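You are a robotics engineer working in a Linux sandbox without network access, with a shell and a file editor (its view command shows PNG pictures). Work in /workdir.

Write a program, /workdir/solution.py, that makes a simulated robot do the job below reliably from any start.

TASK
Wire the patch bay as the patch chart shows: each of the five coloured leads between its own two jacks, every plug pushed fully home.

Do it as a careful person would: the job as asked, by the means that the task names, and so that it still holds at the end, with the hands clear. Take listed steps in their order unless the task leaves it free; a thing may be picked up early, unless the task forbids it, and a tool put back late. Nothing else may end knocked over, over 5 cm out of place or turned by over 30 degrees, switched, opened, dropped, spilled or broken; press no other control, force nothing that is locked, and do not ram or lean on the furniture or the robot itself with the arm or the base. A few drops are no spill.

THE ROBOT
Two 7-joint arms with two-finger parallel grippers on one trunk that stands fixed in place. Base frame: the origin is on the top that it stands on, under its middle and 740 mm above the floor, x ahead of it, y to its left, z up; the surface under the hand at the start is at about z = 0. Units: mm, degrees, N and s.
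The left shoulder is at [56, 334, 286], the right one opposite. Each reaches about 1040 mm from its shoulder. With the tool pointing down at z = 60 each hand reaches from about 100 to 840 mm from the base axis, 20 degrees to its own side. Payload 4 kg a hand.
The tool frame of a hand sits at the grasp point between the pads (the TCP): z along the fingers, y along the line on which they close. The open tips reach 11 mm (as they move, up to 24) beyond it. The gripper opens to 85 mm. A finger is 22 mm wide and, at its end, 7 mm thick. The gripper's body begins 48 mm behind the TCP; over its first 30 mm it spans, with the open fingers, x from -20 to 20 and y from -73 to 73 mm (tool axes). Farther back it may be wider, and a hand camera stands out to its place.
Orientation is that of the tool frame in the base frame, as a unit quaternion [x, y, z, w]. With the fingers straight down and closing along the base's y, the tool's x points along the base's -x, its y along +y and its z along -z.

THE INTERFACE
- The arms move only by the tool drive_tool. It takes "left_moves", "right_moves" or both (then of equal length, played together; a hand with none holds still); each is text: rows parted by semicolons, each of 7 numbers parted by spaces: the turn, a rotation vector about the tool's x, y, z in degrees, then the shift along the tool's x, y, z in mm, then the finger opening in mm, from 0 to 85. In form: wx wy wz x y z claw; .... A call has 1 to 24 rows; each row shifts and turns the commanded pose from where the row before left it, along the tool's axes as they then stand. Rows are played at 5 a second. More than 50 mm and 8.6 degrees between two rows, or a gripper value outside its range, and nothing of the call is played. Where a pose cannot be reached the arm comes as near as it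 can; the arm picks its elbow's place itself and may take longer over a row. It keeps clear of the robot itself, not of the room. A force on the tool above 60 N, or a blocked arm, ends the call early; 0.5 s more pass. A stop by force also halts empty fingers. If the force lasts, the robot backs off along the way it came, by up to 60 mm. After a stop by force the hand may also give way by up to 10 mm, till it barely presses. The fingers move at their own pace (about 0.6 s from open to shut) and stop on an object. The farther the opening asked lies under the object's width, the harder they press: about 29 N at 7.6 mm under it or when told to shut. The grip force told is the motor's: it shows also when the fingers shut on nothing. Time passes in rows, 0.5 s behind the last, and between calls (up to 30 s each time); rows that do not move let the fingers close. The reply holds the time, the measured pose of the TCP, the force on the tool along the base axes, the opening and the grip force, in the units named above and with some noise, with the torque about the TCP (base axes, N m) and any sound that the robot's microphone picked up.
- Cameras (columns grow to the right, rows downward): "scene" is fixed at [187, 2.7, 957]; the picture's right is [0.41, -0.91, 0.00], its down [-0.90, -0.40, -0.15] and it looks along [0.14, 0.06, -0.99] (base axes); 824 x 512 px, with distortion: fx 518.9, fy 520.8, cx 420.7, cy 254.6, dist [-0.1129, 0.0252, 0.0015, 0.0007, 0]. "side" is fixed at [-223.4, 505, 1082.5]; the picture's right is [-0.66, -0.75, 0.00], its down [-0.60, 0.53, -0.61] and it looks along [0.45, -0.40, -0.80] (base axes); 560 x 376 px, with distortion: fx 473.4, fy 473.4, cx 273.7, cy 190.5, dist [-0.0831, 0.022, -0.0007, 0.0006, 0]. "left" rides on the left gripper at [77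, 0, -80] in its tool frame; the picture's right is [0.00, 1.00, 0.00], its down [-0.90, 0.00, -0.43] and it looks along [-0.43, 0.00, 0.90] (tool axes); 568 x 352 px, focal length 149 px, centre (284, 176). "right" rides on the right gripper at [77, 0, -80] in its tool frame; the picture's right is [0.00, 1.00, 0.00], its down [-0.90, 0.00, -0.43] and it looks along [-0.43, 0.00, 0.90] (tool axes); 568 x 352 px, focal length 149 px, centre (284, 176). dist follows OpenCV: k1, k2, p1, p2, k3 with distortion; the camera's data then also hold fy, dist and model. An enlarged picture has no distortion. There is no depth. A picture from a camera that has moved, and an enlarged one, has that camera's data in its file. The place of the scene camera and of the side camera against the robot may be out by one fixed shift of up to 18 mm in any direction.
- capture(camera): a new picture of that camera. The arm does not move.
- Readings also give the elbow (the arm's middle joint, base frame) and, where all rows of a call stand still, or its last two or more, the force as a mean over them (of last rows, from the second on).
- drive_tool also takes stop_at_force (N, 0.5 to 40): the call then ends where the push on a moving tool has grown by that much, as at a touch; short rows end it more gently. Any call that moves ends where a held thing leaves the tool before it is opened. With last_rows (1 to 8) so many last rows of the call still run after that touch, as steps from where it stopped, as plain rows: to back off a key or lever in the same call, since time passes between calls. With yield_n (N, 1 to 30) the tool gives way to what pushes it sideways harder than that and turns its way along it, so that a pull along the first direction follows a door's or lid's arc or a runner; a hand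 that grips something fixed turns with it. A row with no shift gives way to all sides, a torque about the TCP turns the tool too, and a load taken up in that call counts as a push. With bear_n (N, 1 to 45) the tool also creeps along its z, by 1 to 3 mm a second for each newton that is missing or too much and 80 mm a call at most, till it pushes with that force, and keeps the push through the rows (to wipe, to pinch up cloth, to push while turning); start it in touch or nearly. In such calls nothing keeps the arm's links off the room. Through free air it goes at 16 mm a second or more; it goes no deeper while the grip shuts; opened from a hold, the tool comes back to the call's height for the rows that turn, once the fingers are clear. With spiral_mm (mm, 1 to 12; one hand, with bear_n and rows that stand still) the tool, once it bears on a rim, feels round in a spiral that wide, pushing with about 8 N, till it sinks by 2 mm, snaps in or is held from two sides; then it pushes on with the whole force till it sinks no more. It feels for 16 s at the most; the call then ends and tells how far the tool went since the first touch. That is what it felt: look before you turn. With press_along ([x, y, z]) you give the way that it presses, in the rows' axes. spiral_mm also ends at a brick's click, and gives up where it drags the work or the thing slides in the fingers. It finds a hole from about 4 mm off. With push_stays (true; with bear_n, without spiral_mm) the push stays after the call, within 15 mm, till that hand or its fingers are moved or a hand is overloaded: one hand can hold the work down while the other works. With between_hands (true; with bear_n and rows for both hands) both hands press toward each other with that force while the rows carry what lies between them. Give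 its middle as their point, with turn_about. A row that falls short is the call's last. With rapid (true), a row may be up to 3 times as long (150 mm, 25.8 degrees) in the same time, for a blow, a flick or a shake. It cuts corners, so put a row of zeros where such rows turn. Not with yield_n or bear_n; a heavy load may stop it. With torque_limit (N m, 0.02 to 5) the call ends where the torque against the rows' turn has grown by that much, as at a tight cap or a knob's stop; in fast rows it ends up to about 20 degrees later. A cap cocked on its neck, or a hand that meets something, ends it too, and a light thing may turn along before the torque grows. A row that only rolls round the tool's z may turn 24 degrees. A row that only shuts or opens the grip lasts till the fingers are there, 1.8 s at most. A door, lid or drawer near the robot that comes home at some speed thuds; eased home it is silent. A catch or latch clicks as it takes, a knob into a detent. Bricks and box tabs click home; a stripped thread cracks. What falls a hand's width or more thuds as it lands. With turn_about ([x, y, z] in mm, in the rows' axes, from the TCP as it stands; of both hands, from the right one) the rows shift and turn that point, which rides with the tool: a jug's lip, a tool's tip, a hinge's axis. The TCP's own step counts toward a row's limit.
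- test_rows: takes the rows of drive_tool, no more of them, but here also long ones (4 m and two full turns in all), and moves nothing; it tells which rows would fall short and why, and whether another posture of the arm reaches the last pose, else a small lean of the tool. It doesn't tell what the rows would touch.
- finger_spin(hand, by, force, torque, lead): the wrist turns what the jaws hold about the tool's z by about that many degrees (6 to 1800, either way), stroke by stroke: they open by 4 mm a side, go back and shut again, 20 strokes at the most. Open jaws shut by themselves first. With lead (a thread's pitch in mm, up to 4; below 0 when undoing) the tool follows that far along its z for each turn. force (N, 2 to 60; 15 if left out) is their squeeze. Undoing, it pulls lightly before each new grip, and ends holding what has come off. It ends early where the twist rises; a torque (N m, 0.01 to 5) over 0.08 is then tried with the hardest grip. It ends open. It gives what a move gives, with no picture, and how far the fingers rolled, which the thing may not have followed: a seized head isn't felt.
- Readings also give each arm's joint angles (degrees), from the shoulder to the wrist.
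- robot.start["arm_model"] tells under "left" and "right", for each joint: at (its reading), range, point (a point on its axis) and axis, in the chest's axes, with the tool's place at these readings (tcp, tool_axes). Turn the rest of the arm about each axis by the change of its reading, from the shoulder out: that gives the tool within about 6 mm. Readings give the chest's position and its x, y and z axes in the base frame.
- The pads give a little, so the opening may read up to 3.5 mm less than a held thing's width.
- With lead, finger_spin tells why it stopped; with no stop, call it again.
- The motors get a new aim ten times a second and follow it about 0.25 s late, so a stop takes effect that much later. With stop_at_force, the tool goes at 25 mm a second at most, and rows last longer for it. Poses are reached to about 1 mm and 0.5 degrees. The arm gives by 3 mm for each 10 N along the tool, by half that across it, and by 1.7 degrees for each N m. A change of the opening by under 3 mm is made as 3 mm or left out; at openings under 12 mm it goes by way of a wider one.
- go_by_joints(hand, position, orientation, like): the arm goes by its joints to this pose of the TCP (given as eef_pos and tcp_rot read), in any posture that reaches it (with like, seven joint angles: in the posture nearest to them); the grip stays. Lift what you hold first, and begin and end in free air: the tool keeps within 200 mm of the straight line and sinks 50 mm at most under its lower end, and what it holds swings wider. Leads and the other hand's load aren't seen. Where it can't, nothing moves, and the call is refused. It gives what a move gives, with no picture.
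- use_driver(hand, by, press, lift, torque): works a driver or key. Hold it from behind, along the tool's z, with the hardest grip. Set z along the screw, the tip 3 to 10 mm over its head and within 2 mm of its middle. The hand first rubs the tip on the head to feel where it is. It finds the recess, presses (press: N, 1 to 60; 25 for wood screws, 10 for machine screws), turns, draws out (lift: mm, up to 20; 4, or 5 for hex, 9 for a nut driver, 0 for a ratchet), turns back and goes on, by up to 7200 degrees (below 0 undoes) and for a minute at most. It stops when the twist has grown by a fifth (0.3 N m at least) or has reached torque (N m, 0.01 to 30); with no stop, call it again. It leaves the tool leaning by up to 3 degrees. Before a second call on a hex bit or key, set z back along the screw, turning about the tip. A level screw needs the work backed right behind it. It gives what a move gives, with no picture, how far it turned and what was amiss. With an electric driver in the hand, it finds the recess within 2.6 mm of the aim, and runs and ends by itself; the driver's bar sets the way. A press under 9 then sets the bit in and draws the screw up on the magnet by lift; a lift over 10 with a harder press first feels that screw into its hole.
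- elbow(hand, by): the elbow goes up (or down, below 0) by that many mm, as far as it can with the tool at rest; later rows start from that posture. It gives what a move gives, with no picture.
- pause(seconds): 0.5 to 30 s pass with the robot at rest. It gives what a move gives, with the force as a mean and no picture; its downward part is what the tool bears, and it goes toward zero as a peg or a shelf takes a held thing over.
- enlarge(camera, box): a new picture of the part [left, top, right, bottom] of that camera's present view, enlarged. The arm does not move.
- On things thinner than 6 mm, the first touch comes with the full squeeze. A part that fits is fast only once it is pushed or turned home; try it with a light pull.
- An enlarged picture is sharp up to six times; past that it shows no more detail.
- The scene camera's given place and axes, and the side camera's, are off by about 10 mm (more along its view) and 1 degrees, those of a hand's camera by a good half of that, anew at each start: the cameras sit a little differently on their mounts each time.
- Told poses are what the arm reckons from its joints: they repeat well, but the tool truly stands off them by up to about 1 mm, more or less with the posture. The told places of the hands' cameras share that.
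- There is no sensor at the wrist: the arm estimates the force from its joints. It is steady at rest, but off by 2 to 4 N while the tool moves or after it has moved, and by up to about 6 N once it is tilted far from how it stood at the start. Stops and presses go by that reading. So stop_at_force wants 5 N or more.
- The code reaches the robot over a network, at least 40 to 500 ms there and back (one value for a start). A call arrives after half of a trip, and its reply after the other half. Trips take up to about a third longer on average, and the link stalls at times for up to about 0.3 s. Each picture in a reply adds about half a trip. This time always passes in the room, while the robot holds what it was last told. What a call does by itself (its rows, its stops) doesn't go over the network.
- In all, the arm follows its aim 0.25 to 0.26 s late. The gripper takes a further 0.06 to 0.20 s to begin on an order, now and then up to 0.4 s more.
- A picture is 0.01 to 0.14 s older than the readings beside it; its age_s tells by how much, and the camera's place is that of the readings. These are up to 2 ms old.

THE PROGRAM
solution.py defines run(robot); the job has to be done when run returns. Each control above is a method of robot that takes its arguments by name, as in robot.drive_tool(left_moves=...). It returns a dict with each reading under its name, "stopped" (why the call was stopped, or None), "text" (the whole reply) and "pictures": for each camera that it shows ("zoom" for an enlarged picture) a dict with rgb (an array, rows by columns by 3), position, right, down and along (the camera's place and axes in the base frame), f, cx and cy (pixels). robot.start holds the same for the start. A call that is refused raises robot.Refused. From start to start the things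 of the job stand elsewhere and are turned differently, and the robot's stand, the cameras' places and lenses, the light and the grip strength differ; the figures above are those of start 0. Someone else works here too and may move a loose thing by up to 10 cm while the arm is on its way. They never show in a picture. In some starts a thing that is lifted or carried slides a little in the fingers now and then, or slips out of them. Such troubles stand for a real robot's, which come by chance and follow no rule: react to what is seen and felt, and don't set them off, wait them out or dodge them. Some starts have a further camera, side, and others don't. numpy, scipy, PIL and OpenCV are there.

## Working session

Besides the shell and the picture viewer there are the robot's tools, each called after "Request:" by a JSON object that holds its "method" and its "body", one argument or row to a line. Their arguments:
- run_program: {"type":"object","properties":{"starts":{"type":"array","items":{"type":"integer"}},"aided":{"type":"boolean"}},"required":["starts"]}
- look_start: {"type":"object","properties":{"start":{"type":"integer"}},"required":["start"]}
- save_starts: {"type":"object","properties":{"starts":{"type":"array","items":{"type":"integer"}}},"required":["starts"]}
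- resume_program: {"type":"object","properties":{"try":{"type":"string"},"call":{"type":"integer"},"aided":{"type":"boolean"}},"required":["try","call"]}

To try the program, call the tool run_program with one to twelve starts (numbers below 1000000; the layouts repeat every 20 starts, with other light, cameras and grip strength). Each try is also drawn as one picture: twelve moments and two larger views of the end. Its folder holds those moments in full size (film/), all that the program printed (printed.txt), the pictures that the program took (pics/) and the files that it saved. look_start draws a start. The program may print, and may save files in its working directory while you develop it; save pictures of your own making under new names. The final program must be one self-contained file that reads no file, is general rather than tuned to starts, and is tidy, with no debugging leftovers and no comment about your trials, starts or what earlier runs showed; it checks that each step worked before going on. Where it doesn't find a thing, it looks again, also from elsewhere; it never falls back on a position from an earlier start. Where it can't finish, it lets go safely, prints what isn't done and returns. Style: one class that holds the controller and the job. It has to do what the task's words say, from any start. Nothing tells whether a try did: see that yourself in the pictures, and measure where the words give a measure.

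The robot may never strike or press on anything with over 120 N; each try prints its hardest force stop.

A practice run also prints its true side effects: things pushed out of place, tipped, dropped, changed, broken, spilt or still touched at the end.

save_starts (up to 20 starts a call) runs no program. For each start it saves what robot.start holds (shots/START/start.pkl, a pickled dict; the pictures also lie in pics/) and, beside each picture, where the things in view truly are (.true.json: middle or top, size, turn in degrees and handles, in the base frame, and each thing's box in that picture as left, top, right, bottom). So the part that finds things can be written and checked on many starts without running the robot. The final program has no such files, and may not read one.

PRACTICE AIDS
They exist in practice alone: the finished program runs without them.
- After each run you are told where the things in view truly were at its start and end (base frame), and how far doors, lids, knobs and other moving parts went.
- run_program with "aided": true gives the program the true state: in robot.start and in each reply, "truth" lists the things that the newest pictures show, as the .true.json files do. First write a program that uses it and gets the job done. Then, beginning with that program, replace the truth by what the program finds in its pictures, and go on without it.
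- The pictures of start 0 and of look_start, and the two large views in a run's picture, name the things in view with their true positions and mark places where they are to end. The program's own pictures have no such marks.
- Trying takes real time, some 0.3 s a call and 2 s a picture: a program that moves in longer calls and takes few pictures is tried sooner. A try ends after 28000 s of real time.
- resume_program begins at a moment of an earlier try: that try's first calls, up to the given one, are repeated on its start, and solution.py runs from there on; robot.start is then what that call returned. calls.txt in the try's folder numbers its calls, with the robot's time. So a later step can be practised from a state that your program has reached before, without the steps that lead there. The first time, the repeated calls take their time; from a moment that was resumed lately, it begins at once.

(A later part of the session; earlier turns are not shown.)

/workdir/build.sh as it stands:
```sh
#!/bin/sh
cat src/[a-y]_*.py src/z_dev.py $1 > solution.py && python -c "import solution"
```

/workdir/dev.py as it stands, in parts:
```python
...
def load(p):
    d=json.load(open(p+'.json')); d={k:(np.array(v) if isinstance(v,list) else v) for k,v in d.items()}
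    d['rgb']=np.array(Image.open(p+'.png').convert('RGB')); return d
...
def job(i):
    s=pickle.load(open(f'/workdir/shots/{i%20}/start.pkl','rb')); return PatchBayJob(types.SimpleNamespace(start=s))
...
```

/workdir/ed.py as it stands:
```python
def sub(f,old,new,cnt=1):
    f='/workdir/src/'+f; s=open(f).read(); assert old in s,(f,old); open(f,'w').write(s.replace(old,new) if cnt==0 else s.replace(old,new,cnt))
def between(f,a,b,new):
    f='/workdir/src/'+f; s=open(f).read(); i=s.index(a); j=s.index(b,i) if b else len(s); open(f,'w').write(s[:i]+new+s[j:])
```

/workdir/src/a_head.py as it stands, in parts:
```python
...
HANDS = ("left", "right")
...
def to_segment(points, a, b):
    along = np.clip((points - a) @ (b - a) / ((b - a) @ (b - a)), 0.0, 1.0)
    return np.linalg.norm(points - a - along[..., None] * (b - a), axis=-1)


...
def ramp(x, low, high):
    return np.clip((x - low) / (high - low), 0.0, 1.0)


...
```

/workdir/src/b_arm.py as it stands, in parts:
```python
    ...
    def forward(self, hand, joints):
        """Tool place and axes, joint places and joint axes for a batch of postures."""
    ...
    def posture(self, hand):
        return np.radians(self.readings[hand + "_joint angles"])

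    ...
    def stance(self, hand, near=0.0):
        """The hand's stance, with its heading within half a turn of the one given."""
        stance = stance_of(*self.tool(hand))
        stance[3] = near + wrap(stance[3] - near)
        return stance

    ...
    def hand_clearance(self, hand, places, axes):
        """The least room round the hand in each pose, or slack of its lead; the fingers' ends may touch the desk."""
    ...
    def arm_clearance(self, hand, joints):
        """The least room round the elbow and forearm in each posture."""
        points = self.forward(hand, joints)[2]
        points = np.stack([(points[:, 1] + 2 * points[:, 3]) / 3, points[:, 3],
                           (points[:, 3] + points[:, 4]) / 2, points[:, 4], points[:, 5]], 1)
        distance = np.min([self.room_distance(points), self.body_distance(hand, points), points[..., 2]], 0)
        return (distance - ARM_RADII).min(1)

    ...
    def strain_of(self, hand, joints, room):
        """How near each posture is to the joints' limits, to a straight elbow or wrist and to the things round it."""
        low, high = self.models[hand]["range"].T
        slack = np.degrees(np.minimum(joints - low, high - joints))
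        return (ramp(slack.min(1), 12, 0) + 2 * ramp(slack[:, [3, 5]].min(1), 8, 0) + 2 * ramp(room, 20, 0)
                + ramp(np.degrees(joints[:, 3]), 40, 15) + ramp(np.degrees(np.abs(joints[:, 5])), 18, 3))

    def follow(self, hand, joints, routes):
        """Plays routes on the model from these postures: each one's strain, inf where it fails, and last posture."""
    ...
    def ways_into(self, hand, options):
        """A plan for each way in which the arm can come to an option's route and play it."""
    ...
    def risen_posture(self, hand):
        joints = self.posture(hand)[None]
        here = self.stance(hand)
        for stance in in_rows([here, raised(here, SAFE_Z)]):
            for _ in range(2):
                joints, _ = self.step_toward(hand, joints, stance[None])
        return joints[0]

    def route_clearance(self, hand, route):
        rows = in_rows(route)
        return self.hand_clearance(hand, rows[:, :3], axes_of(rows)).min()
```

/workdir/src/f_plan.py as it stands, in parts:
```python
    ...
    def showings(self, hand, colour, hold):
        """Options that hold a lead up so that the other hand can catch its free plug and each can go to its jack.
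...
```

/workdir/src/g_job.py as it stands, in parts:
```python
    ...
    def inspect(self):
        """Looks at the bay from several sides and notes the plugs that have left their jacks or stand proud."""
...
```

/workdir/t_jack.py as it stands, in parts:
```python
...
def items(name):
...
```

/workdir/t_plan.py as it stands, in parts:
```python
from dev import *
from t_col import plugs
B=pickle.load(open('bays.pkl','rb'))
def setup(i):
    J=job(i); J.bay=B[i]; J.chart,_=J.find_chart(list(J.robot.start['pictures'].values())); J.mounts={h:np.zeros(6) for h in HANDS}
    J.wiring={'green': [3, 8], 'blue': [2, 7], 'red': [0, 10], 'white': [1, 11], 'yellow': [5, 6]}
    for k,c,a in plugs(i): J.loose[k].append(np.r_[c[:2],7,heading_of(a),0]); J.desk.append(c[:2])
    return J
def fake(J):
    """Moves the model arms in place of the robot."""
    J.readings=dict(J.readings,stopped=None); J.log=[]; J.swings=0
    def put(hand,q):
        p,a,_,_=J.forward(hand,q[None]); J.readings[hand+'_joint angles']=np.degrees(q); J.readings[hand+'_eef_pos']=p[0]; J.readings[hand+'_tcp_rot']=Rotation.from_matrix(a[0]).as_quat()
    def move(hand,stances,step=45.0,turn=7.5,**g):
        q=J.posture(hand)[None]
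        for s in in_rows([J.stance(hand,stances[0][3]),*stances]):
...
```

```bash
cd /workdir && ./build.sh && export OMP_NUM_THREADS=1 OPENBLAS_NUM_THREADS=1 && (python t_plan.py 7 15 > /tmp/p1.txt 2>&1 & python t_plan.py 16 17 > /tmp/p2.txt 2>&1; wait); cat /tmp/p1.txt /tmp/p2.txt | cut -c1-330; cat t_f.py t_f2.py t_f4.py
```

```text
start 7
  order g0.0 w0.1 r2.4 b0.9 y0.0 116s
  green  l c1.2 a45 r0 h3 lift420 | show first l j8 c1.2 -120/15 z165 s-45 | catch c3.3 15>15 a45  | in8 -120  | in3 15  10s
  white  l c1.5 a55 r0 h-78 lift480 | show first l j1 c0.3 -120/42 z245 s-45 | catch c3.2 22>22 a45  | in1 -120  | in11 45  9s
  red    l c0.1 a45 r0 h-100 lift480 | show first l j0 c3.9 -135/42 z245 s-45 | catch c5.8 22>2 a35  | in0 -135  | in10 75  10s
  blue   r c0.5 a45 r0 h-64 lift480 | show first r j2 c2.9 35/-122 z245 s-45 sw | catch c0.3 -122>-122 a45  | in2 75  | in7 -120  7s
  yellow l c1.5 a55 r0 h-100 lift360 | show first l j6 c1.6 -120/42 z245 s-45 sw NOWAY | show first l j6 c0.4 -135/42 z165 s-45 | catch c2.2 22>2 a45  | in6 -135  | in5 15 SETB1 13s
start 15
  order w0.0 r0.6 g0.3 b1.0 y0.1 86s
  white  l c1.2 a55 r4 h-118 lift480 | show first l j1 c0.2 -150/28 z165 s-45 | catch c2.0 28>28 a45  | in1 -150  | in11 30  10s
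  red    l c0.7 a45 r0 h-94 lift480 | show first l j0 c1.3 -120/55 z245 s-45 | catch c4.4 15>15 a45  | in0 -120  | in10 90  10s
  green  l c0.6 a45 r0 h-7 lift420 | show first l j8 c1.4 -135/55 z245 s-45 sw | catch c3.7 15>15 a45  | in8 -135  | in3 60  12s
  blue   r c1.6 a55 r0 h-116 lift480 | show first r j2 c2.8 35/-110 z245 s-45 sw | catch c0.9 -110>-110 a45  | in2 75  | in7 -120  6s
  yellow l c1.7 a55 r0 h-94 lift480 | show first l j6 c1.6 -135/55 z245 s-45 sw | catch c2.3 15>55 a45  | in6 -135  | in5 60  7s
start 16
  order g0.2 b1.8 y0.2 r3.1 w3.4 104s
  green  l c0.6 a55 r0 h-32 lift480 | show first l j8 c1.6 120/18 z165 s-45 sw | catch c0.5 18>18 a45  | in8 120  | in3 15  12s
  blue   r c0.9 a55 r0 h-128 lift480 | show first r j7 c4.6 -65/158 z245 s-45 sw | catch c0.7 158>158 a45  | in7 -105  | in2 150  9s
  yellow l c1.0 a55 r0 h-84 lift480 | show first l j6 c1.3 150/45 z245 s-45 sw | catch c1.4 25>25 a45  | in6 150  | in5 45  9s
  red    l c0.9 a55 r0 h-86 lift360 | show first l j0 c4.7 150/18 z245 s-45 sw | catch c2.8 18>18 a35  | in0 150  | in10 30  13s
  white  l c1.6 a55 r0 h-86 lift480 | show first l j1 c6.5 160/18 z245 s-45 sw | catch c4.1 18>-2 a45  | in1 120  | in11 15  9s
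start 17
  order g0.1 b2.2 r0.2 w2.5 y2.4 89s
  green  l c1.7 a55 r0 h12 lift480 | show first l j3 c1.8 150/-10 z245 s-45 sw | catch c2.5 -10>-10 a35  | in3 150  | in8 -15  10s
  blue   r c0.8 a55 r0 h-72 lift480 | show first r j7 c4.9 -50/158 z245 s-45 sw | catch c1.0 158>158 a45  | in7 -90  | in2 150  7s
  red    l c1.3 a55 r0 h-86 lift420 | show first l j0 c0.6 165/18 z165 s-45 | catch c0.5 18>38 a45  | in0 165  | in10 15  9s
  white  r c2.3 a55 r0 h-102 lift480 | show first r j11 c3.7 30/130 z165 s-45 sw | catch c3.7 150>170 a35  | in11 30  | in1 90  7s
  yellow l c3.5 a66 r0 h-58 lift480 | show first l j6 c1.5 165/45 z245 s-45 sw | catch c2.5 5>25 a45  | in6 165  | in5 45  8s
from t_plan import *
for arg in sys.argv[1:]:
    i,k=arg.split('_'); J=setup(int(i)); fake(J); S=pickle.load(open(f'/tmp/fail_{arg}.pkl','rb')); hold=S.pop('hold')
    for a,v in S.items(): setattr(J,a,v)
    J.readings=dict(J.readings); fake(J)
    h=J.active; o=other_than(h); print(arg,h,hold,J.seated,J.stance(h),J.stance(o),J.parked, len(J.setbacks))
    rel=lambda s:round(wrap(s[3]-J.bay[2]))
    for who,H in ((h,J.homes(h,k,hold)),(h,J.catch_homes(h,k)),(o,J.catch_homes(o,k))):
        print(' ',who,[(w['jack'],rel(w['stance']),int(w['hold'][3]),round(float(w['cost']),1),round(float(w['beside_twin']),1)) for w in sorted(H,key=lambda w:w['cost'])[:8]])
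    t0=time.time(); O=J.showings(h,k,hold); print(len(O),time.time()-t0)
    O=sorted(O,key=lambda o:o['cost'])
    for n in range(0,len(O),40):
        R=J.ways_into(h,O[n:n+40]); 
        print('  ',n,'%.1f'%O[n]['cost'],sum('anew' in x['ways'][h] for x in O[n:n+40]),'clear',sum(J.route_clearance(h,x['route'])>=0 for x in O[n:n+40]),'ways',len(R),'ok',sum(p['swing'] is None or J.swing_is_clear(h,J.risen_posture(h),p['swing']) for p in R))
from t_plan import *
from collections import Counter
for arg in sys.argv[1:]:
    i,k=arg.split('_'); J=setup(int(i)); fake(J); S=pickle.load(open(f'/tmp/fail_{arg}.pkl','rb')); hold=S.pop('hold')
    for a,v in S.items(): setattr(J,a,v)
    J.readings=dict(J.readings); fake(J)
    h=J.active; o=other_than(h); print(arg,h,hold,J.bay,J.chart)
    rel=lambda s:round(wrap(s[3]-J.bay[2]))
    R=J.reachable
    def reach(hand,choices,stance_in=lambda c:c['stance']):
        r=R(hand,choices,stance_in)
        if choices and 'spot' in choices[0]:
            st=np.array([stance_in(c) for c in choices]); 
            print('   ',hand,len(choices),'->',len(r),'hand clear',(J.hand_clearance(hand,st[:,:3],axes_of(st))>=0).sum(), Counter((c['first'],round(wrap(stance_in(c)[3]))) for c in choices).most_common(8))
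            if not r: print(st[::len(st)//6].round())
        return r
    J.reachable=reach
    O=sorted(J.showings(h,k,hold),key=lambda o:o['cost'])
    for x in O[:120:12]:
        rows=in_rows(x['route']); c=J.hand_clearance
        cl=[J.route_clearance(h,[s]) for s in x['route']]
        print(x['first'],np.array(x['route']).round().tolist(),np.round(cl),round(J.route_clearance(h,x['route'])))
from t_plan import *
arg=sys.argv[1]; j=int(sys.argv[2])
i,k=arg.split('_'); J=setup(int(i)); fake(J); S=pickle.load(open(f'/tmp/fail_{arg}.pkl','rb')); hold=S.pop('hold')
for a,v in S.items(): setattr(J,a,v)
J.readings=dict(J.readings); fake(J)
h=J.active; o=other_than(h); print(h,hold,J.seated,J.stance(h),np.degrees(J.posture(h)),J.stance(o),J.parked,J.bay,J.chart, np.degrees(J.models[h]['range']).T)
J.anchor=J.seated_plug(sum(J.wiring[k])-j)[:3]; here=J.stance(h)
for w in J.insertions(h,j,hold):
    r=J.reachable(h,[w])
    for home in J.windings(w['stance'],here[3]):
        route=[raised(J.over(home),here[2]),J.over(home),home]
        rows=in_rows([J.stance(h,route[0][3]),*route]); q=J.posture(h)[None]; why='ok'
        for n,s in enumerate(rows):
            for _ in range(3): q,e=J.step_toward(h,q,s[None])
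            room=J.arm_clearance(h,q)[0]
            if e[0]>1.5 or room<0: why=(n,len(rows),round(e[0]),round(room),np.degrees(q[0]).round()); break
        print(round(wrap(home[3]-J.bay[2])),round(home[3]-here[3]),'%.1f'%w['cost'],r and round(r[0]['strain'],1),'clear %.0f'%J.route_clearance(h,route),why)
```

```bash
cd /workdir && export OMP_NUM_THREADS=1 OPENBLAS_NUM_THREADS=1; grep -A6 "start 7" /tmp/pall.txt | cut -c1-420; ls -la /tmp/fail_7*; timeout 300 python t_f.py 7_blue | cut -c1-400
```

```text
start 7
  order g0.0 w0.1 r2.4 b0.9 y0.0 61s
  green  l c1.2 a45 r0 h3 lift480 | show first l j8 c1.3 -120/42 z165 s-45 sw | catch c4.0 2>42 a45  | in8 -120  | in3 45  8s
  white  l c1.6 a55 r0 h-78 lift480 | show first l j1 c0.3 -120/42 z245 s-45 | catch c4.7 22>22 a45  | in1 -120  | in11 30  10s
  red    l c0.1 a45 r0 h-100 lift480 | show first l j0 c3.7 -135/42 z245 s-45 | catch c5.9 22>2 a35  | in0 -135  | in10 75  9s
  blue   r c0.9 a45 r0 h-64 lift480 FAILED ValueError('too many PARKFAIL 8s
  yellow r c3.3 a55 r0 h-100 lift480 FAILED ValueError('too many  11s
-rw-r--r-- 1 agent agent 3102798 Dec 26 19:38 /tmp/fail_7_blue.pkl
-rw-r--r-- 1 agent agent 3102670 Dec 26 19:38 /tmp/fail_7_yellow.pkl
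7_blue right [-3.21  0.   22.8  45.    0.  ] {8: 'green', 3: 'green', 1: 'white', 11: 'white', 0: 'red', 10: 'red'} [ 85.79 107.3  480.   156.     0.    45.  ] [125.66 586.43 400.    85.     0.     0.  ] {'left'} 0
  right [(2, 75, 45, 0.4, 0.4), (2, 105, 45, 0.6, 0.6), (2, 90, 45, 0.9, 0.9), (2, 0, 45, 7.0, 7.0)]
  right [(2, 90, 45, 0.7, 0.7), (2, 75, 45, 1.1, 1.1), (2, 105, 45, 1.2, 1.2), (2, 90, 35, 1.3, 1.3)]
  left [(7, -135, 45, 0.1, 0.1), (7, -120, 45, 0.1, 0.1), (7, -150, 45, 0.1, 0.1), (7, -105, 45, 0.1, 0.1), (7, -165, 45, 0.2, 0.2), (7, -135, 35, 0.9, 0.9), (7, -120, 35, 0.9, 0.9), (7, -150, 35, 1.0, 1.0)]
370 1.2956254482269287
   0 1.5 0 clear 40 ways 65 ok 0
   40 2.8 0 clear 40 ways 29 ok 0
   80 3.5 0 clear 40 ways 28 ok 0
   120 3.9 0 clear 40 ways 22 ok 0
   160 4.5 0 clear 40 ways 24 ok 0
   200 5.2 0 clear 40 ways 18 ok 0
   240 6.3 5 clear 40 ways 20 ok 0
   280 7.6 28 clear 40 ways 63 ok 0
   320 8.5 29 clear 40 ways 63 ok 0
   360 9.5 5 clear 10 ways 23 ok 0
```

```bash
cd /workdir && export OMP_NUM_THREADS=1 OPENBLAS_NUM_THREADS=1; cat > t_f5.py <<'EOF'
from t_plan import *
from collections import Counter
arg=sys.argv[1]
i,k=arg.split('_'); J=setup(int(i)); fake(J); S=pickle.load(open(f'/tmp/fail_{arg}.pkl','rb')); hold=S.pop('hold')
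for a,v in S.items(): setattr(J,a,v)
J.readings=dict(J.readings); fake(J)
h=J.active; print(h,J.stance(h),np.degrees(J.posture(h)).round(), 'arm room',J.arm_clearance(h,J.posture(h)[None]),'hand',J.route_clearance(h,[J.stance(h)]))
O=sorted(J.showings(h,k,hold),key=lambda o:o['cost'])
R=J.ways_into(h,O[:40]); start=J.risen_posture(h)
for p in R[:12]:
    joints=np.linspace(start,p['swing'],25); places,axes,_,_=J.forward(h,joints)
    print(np.degrees(p['swing']).round(), 'z %.0f'%(places[:,2].min()-min(places[0,2],places[-1,2])),'line %.0f'%to_segment(places,places[0],places[-1]+.01).max(),'down %.2f'%axes[:,2,2].max(),'hand %.0f'%J.hand_clearance(h,places,axes).min(),'arm %.0f'%J.arm_clearance(h,joints).min())
EOF
python t_f5.py 7_blue
```

```text
right [ 85.79 107.3  480.   156.     0.    45.  ] [ -84.  -23. -114.   74.  117. -117.  -70.] arm room [116.44] hand 92.70076307115824
[  73.   31.   35.   42.  -38.   70. -154.] z 0 line 640 down 0.74 hand -53 arm 29
[  82.   36.   67.   43.  -62.   78. -147.] z 0 line 688 down 0.77 hand -152 arm -33
[  85.   21.   37.   57.  -30.   63. -157.] z 0 line 564 down 0.67 hand 5 arm 51
[  60.   38.   33.   28.  -44.   77. -152.] z 0 line 698 down 0.79 hand -139 arm -31
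[  67.   41.   62.   29.  -68.   83. -148.] z 0 line 746 down 0.82 hand -223 arm -87
[  62.   23.   30.   52.  -43.   74. -136.] z 0 line 570 down 0.71 hand -67 arm 27
[  78.   29.   67.   53.  -66.   84. -129.] z 0 line 611 down 0.73 hand -171 arm -40
[  62.   23.   30.   52.  -43.   74. -136.] z 0 line 570 down 0.71 hand -67 arm 27
[  78.   29.   67.   53.  -66.   84. -129.] z 0 line 611 down 0.73 hand -171 arm -40
[  62.   23.   30.   52.  -43.   74. -136.] z 0 line 570 down 0.71 hand -67 arm 27
[  78.   29.   67.   53.  -66.   84. -129.] z 0 line 611 down 0.73 hand -171 arm -40
[  62.   23.   30.   52.  -43.   74. -136.] z 0 line 570 down 0.71 hand -67 arm 27
```

```bash
cd /workdir && export OMP_NUM_THREADS=1 OPENBLAS_NUM_THREADS=1; python - <<'EOF'
s=open('t_plan.py').read()
s=s.replace("""    def put(hand,q):
""","""    def put(hand,q):
        for n in (1,5):
            if q[n]<0 and J.posture(hand)[n]>=0: J.log.append('FLIP%d%s:%s'%(n+1,hand[0],'/'.join(f.function for f in inspect.stack()[2:5])))
""").replace("from t_col import plugs","from t_col import plugs\nimport inspect")
open('t_plan.py','w').write(s)
EOF
python - <<'EOF'
from t_plan import *
for i in range(20):
    J=job(i); print(i,[np.round(J.readings[h+'_joint angles']).astype(int).tolist() for h in HANDS])
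print(np.degrees(J.models['left']['range']).T)
EOF
(ORD=gwrby python t_plan.py 7 1 2 > /tmp/p1.txt 2>&1 & ORD=gbyrw python t_plan.py 18 19 0 > /tmp/p2.txt 2>&1; wait); cat /tmp/p1.txt /tmp/p2.txt | cut -c1-330
```

```text
0 [[-43, 28, -73, 89, 27, 83, 148], [4, 23, -35, 89, 14, 72, 139]]
1 [[-17, 25, 28, 79, -12, 79, -136], [44, 19, -1, 82, 0, 79, 135]]
2 [[19, 13, 44, 103, -10, 68, -152], [49, 23, 1, 78, -1, 78, 132]]
3 [[-32, 5, -49, 92, 4, 84, 162], [-2, 19, -40, 80, 12, 85, 142]]
4 [[-36, 4, -51, 96, 4, 81, 165], [6, 18, -47, 81, 13, 86, 127]]
5 [[-9, 11, 29, 86, -5, 84, -141], [48, 22, 0, 71, 0, 87, 132]]
6 [[-20, 21, -41, 88, 14, 76, 157], [26, 11, -15, 85, 3, 84, 139]]
7 [[-16, 28, 30, 77, -14, 78, -135], [52, 23, 6, 75, -2, 82, 133]]
8 [[19, 12, 50, 87, -9, 86, -149], [47, 20, 2, 80, -1, 81, 135]]
9 [[-44, 25, -73, 86, 24, 86, 151], [-2, 21, -38, 94, 14, 70, 142]]
10 [[-51, 39, -93, 93, 39, 89, 137], [26, 13, -16, 89, 4, 79, 138]]
11 [[-21, 17, 21, 90, -6, 75, -137], [53, 28, 2, 74, -1, 78, 129]]
12 [[-42, 27, -71, 89, 26, 83, 149], [10, 21, -29, 79, 10, 82, 142]]
13 [[37, 15, 66, 93, -14, 81, -150], [48, 20, 3, 70, -1, 89, 134]]
14 [[-9, 15, -37, 98, 9, 70, 150], [22, 23, -17, 74, 6, 84, 142]]
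15 [[-4, 14, 33, 90, -8, 78, -142], [49, 24, 0, 73, 0, 83, 131]]
16 [[20, 2, -11, 94, 0, 84, 149], [8, 24, -32, 89, 13, 71, 138]]
17 [[120, -45, 74, 99, 43, 95, 132], [14, 25, -27, 84, 12, 73, 138]]
18 [[-1, 13, -26, 96, 6, 73, 153], [6, 24, -33, 88, 13, 72, 139]]
19 [[-33, 23, -60, 85, 20, 83, 153], [27, 12, -14, 83, 3, 86, 138]]
[[-175. -126. -175.    2. -175. -117. -175.]
 [ 175.  126.  175.  145.  175.  117.  175.]]
start 7
  green  l c1.2 a45 r0 h3 lift420 FLIP2r:begin/park/park2 FLIP2l:begin/park/park2 FLIP2l:begin/hold_both/seat_first | show first l j8 c1.2 -120/15 z165 s-45 | catch c3.3 15>15 a45  | in8 -120 FLIP2l:begin/park/park2  | in3 15  10s
  white  l c1.5 a55 r0 h-78 lift480 FLIP2r:swing/begin/park | show first l j1 c0.3 -120/42 z245 s-45 | catch c3.2 22>22 a45  | in1 -120 FLIP2l:begin/park/park2  | in11 45  11s
  red    l c0.1 a45 r0 h-100 lift480 FLIP2r:begin/park/park2 | show first l j0 c3.9 -135/42 z245 s-45 | catch c5.8 22>2 a35  | in0 -135 FLIP2l:begin/park/park2  | in10 75  9s
  blue   r c0.5 a45 r0 h-64 lift480 | show first r j2 c2.9 35/-122 z245 s-45 sw | catch c0.3 -122>-122 a45  | in2 75 FLIP2r:swing/begin/park  | in7 -120  7s
  yellow l c1.5 a55 r0 h-100 lift360 | show first l j6 c1.6 -120/42 z245 s-45 sw FLIP2r:catch/hold_both/seat_first NOWAY | show first l j6 c0.4 -135/42 z165 s-45 | catch c2.2 22>2 a45 FLIP6r:catch/hold_both/seat_first  | in6 -135 FLIP2l:begin/park/park2  | in5 15 SETB1 13s
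start 1
  green  l c1.2 a45 r0 h-9 lift420 FLIP2r:begin/park/park2 FLIP2l:begin/park/park2 | show first l j8 c1.3 -150/60 z165 s-45 sw | catch c3.5 20>40 a45  | in8 -150 FLIP2l:begin/park/park2  | in3 60  10s
  white  l c1.8 a55 r4 h-121 lift480 FLIP2r:swing/begin/park | show first l j1 c0.2 -150/33 z165 s-45 | catch c3.1 13>13 a45  | in1 -150 FLIP2l:begin/park/park2  | in11 30  9s
  red    l c0.3 a45 r0 h-132 lift480 FLIP2r:begin/park/park2 | show first l j0 c4.4 -135/33 z245 s-45 sw | catch c4.2 33>33 a35  | in0 -135  | in10 75  10s
  blue   r c0.5 a45 r0 h-78 lift480 | show first r j2 c3.2 35/-105 z245 s-45 sw | catch c0.7 -105>-125 a45  | in2 75 FLIP2r:swing/begin/park  | in7 -120  7s
  yellow l c1.5 a45 r0 h-85 lift480 FLIP2l:play/draw_up/lift | show first l j6 c1.6 -135/60 z245 s-45 sw | catch c2.9 20>20 a45  | in6 -135 FLIP2l:begin/park/park2  | in5 60  8s
start 2
  green  l c2.6 a55 r0 h-25 lift480 FLIP2r:begin/park/park2 FLIP2l:begin/park/park2 FLIP2l:play/draw_up/lift | show first l j8 c2.0 -150/64 z165 s-10 sw | catch c3.7 24>24 a45  | in8 -150 FLIP2l:begin/park/park2  | in3 60  10s
  white  l c2.8 a66 r0 h-84 lift480 FLIP2r:swing/begin/park | show first l j1 c0.7 -150/36 z165 s-45 | catch c3.3 16>16 a35  | in1 -150 FLIP2l:begin/park/park2  | in11 45  11s
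  red    l c0.1 a45 r0 h-107 lift480 FLIP2r:begin/park/park2 | show first l j0 c4.2 -120/64 z245 s-45 sw NOWAY FLIP2r:swing/begin/park | show first l j0 c3.5 -135/64 z165 s-45 | catch c5.7 24>24 a55  | in0 -135  | in10 0 FLIP6r:plug_in/<module> SETB1 14s
  blue   r c2.9 a66 r0 h-96 lift480 | show first r j2 c9.0 35/-101 z245 s-45 sw | catch c0.6 -101>-101 a45 FLIP2r:swing/begin/park | show first l j7 c1.6 -120/64 z245 s-45 sw | catch c4.3 24>24 a45  | in7 -120  | in2 90  12s
  yellow r c1.2 a45 r0 h-101 lift480 | show first r j5 c1.4 60/-128 z165 s-45 sw | catch c0.4 -128>-128 a45  | in5 60 FLIP2r:swing/begin/park  | in6 -135  8s
start 18
  green  l c0.2 a45 r0 h8 lift480 FLIP2r:begin/park/park2 FLIP2l:begin/park/park2 | show first l j8 c1.2 165/36 z165 s-45 sw | catch c0.6 36>56 a45  | in8 165 FLIP2l:begin/park/park2  | in3 45  11s
  blue   r c0.8 a45 r0 h-102 lift480 FLIP2r:play/draw_up/lift | show first r j2 c2.7 35/176 z245 s-45 sw | catch c0.9 176>-164 a45  | in2 75 FLIP2r:begin/park/park2  | in7 165  7s
  yellow r c0.9 a45 r0 h-80 lift360 FLIP2l:begin/park/park2 | show first r j5 c1.5 45/148 z165 s-45 sw | catch c1.3 168>148 a45  | in5 45 FLIP2r:begin/park/park2  | in6 150  10s
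  red    l c1.2 a55 r0 h-86 lift480 FLIP2l:play/draw_up/lift | show first l j0 c3.6 165/-47 z245 s-45 sw | catch c4.9 -27>-47 a45  | in0 165  | in10 -105  9s
  white  r c0.6 a45 r0 h-94 lift480 | show first r j1 c6.4 35/-157 z245 s-45 sw | catch c9.9 -157>-157 a45  | in1 75 FLIP2r:swing/begin/park  | in11 90 SETB1 9s
start 19
  green  l c1.2 a55 r0 h2 lift480 FLIP2r:begin/park/park2 FLIP2l:begin/park/park2 | show first l j8 c2.1 160/20 z165 s-45 sw | catch c0.5 20>20 a45  | in8 120 FLIP2l:swing/begin/park  | in3 15  10s
  blue   r c1.1 a45 r0 h-96 lift480 | show first l j7 c3.3 48/150 z251 s-45 sw | catch c0.5 150>150 a45  | in7 150 FLIP2l:begin/park/park2  | in2 75  8s
  yellow r c1.4 a45 r0 h-110 lift480 | show first r j5 c1.4 30/160 z165 s-45 sw | catch c0.6 160>160 a45  | in5 30 FLIP2r:begin/park/park2  | in6 150  8s
  red    l c0.8 a45 r0 h-90 lift360 | show first l j0 c3.9 150/20 z245 s-45 sw | catch c2.7 20>20 a35  | in0 150 FLIP2l:begin/park/park2  | in10 30  10s
  white  r c1.3 a55 r0 h-90 lift480 | show first r j11 c5.2 30/133 z245 s-45 sw | catch c3.3 153>153 a45  | in11 30 FLIP2r:begin/park/park2  | in1 105  7s
start 0
  green  l c0.6 a45 r0 h0 lift480 FLIP2r:begin/park/park2 FLIP2l:begin/park/park2 | show first l j8 c1.3 150/20 z165 s-45 sw | catch c0.6 20>20 a45  | in8 150 FLIP2l:begin/park/park2  | in3 15  10s
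  blue   r c0.9 a45 r0 h-92 lift480 | show first l j7 c3.5 48/150 z251 s-45 sw | catch c0.3 150>170 a45  | in7 150 FLIP2l:begin/park/park2  | in2 75  8s
  yellow r c2.7 a55 r0 h-52 lift360 | show first r j5 c1.5 15/160 z165 s-45 sw | catch c0.4 160>160 a45  | in5 15 FLIP2r:begin/park/park2  | in6 150  9s
  red    l c0.6 a45 r0 h-90 lift360 | show first l j0 c3.5 165/20 z245 s-45 sw | catch c2.7 20>20 a35  | in0 165 FLIP2l:begin/park/park2  | in10 15  10s
  white  r c5.0 a66 r-4 h-108 lift480 | show first r j11 c3.2 15/133 z245 s-45 sw | catch c3.4 153>153 a45  | in11 15 FLIP2r:begin/park/park2  | in1 105  6s
```

```bash
cd /workdir && export OMP_NUM_THREADS=1 OPENBLAS_NUM_THREADS=1; cat > /tmp/e1.py <<'EOF'
from ed import *
between('b_arm.py','    def strain_of(self, hand, joints, room):','    def follow(self','''    def strain_of(self, hand, joints, room):
        """How near each posture is to the joints' limits, to straight or overbent joints and to the things round it."""
        angles = np.degrees(joints)
        low, high = np.degrees(self.models[hand]["range"].T)
        slack = np.minimum(angles - low, high - angles)
        return (ramp(slack.min(1), 12, 0) + 2 * ramp(slack[:, [3, 5]].min(1), 8, 0) + 2 * ramp(room, 20, 0)
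                + ramp(angles[:, 3], 40, 15) + ramp(angles[:, 5], 18, 3) + 2 * ramp(angles[:, [1, 5]].min(1), -12, -35))

''')
EOF
PYTHONPATH=. python /tmp/e1.py && ./build.sh && sed -i 's/if q\[n\]<0 and J.posture(hand)\[n\]>=0/if q[n]<-.3 and J.posture(hand)[n]>=-.3/' t_plan.py && cat dev.py | head -20
```

```text
import pickle,json,glob,time,sys,types,os
src=''.join(open(f).read() for f in sorted(glob.glob('/workdir/src/[a-y]_*.py')))
exec(compile(src,'solution','exec'))
from PIL import Image
def load(p):
    d=json.load(open(p+'.json')); d={k:(np.array(v) if isinstance(v,list) else v) for k,v in d.items()}
    d['rgb']=np.array(Image.open(p+'.png').convert('RGB')); return d
def truth(i):
    th={}
    for f in sorted(glob.glob(f'/workdir/shots/{i}/pics/*.true.json')):
        for t in json.load(open(f))['things']: th[(t['name'],tuple(t['centre']))]=t
    return list(th.values())
def job(i):
    s=pickle.load(open(f'/workdir/shots/{i%20}/start.pkl','rb')); return PatchBayJob(types.SimpleNamespace(start=s))
np.set_printoptions(precision=2,suppress=True,linewidth=160)
def runlog(name):
    d=glob.glob(f'/workdir/runs/{name}*')[0] if not os.path.isdir(f'/workdir/runs/{name}') else f'/workdir/runs/{name}'
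    L=pickle.load(open(d+'/log.pkl','rb')); fs=sorted(glob.glob(d+'/pics/*_zoom.png'),key=lambda f:int(os.path.basename(f).split('_')[0]))
    for p in L['pics']: p['file']=fs[p['zoom']-1] if p['zoom']<=len(fs) else None
    return L
```

```bash
cd /workdir && export OMP_NUM_THREADS=1 OPENBLAS_NUM_THREADS=1; rm -f /tmp/fail_*; nohup nice python t_plan.py 7 2 18 1 5 8 11 13 15 0 3 4 6 9 10 12 14 16 17 19 > /tmp/pall2.txt 2>&1 &
```

```text
(no output)
```

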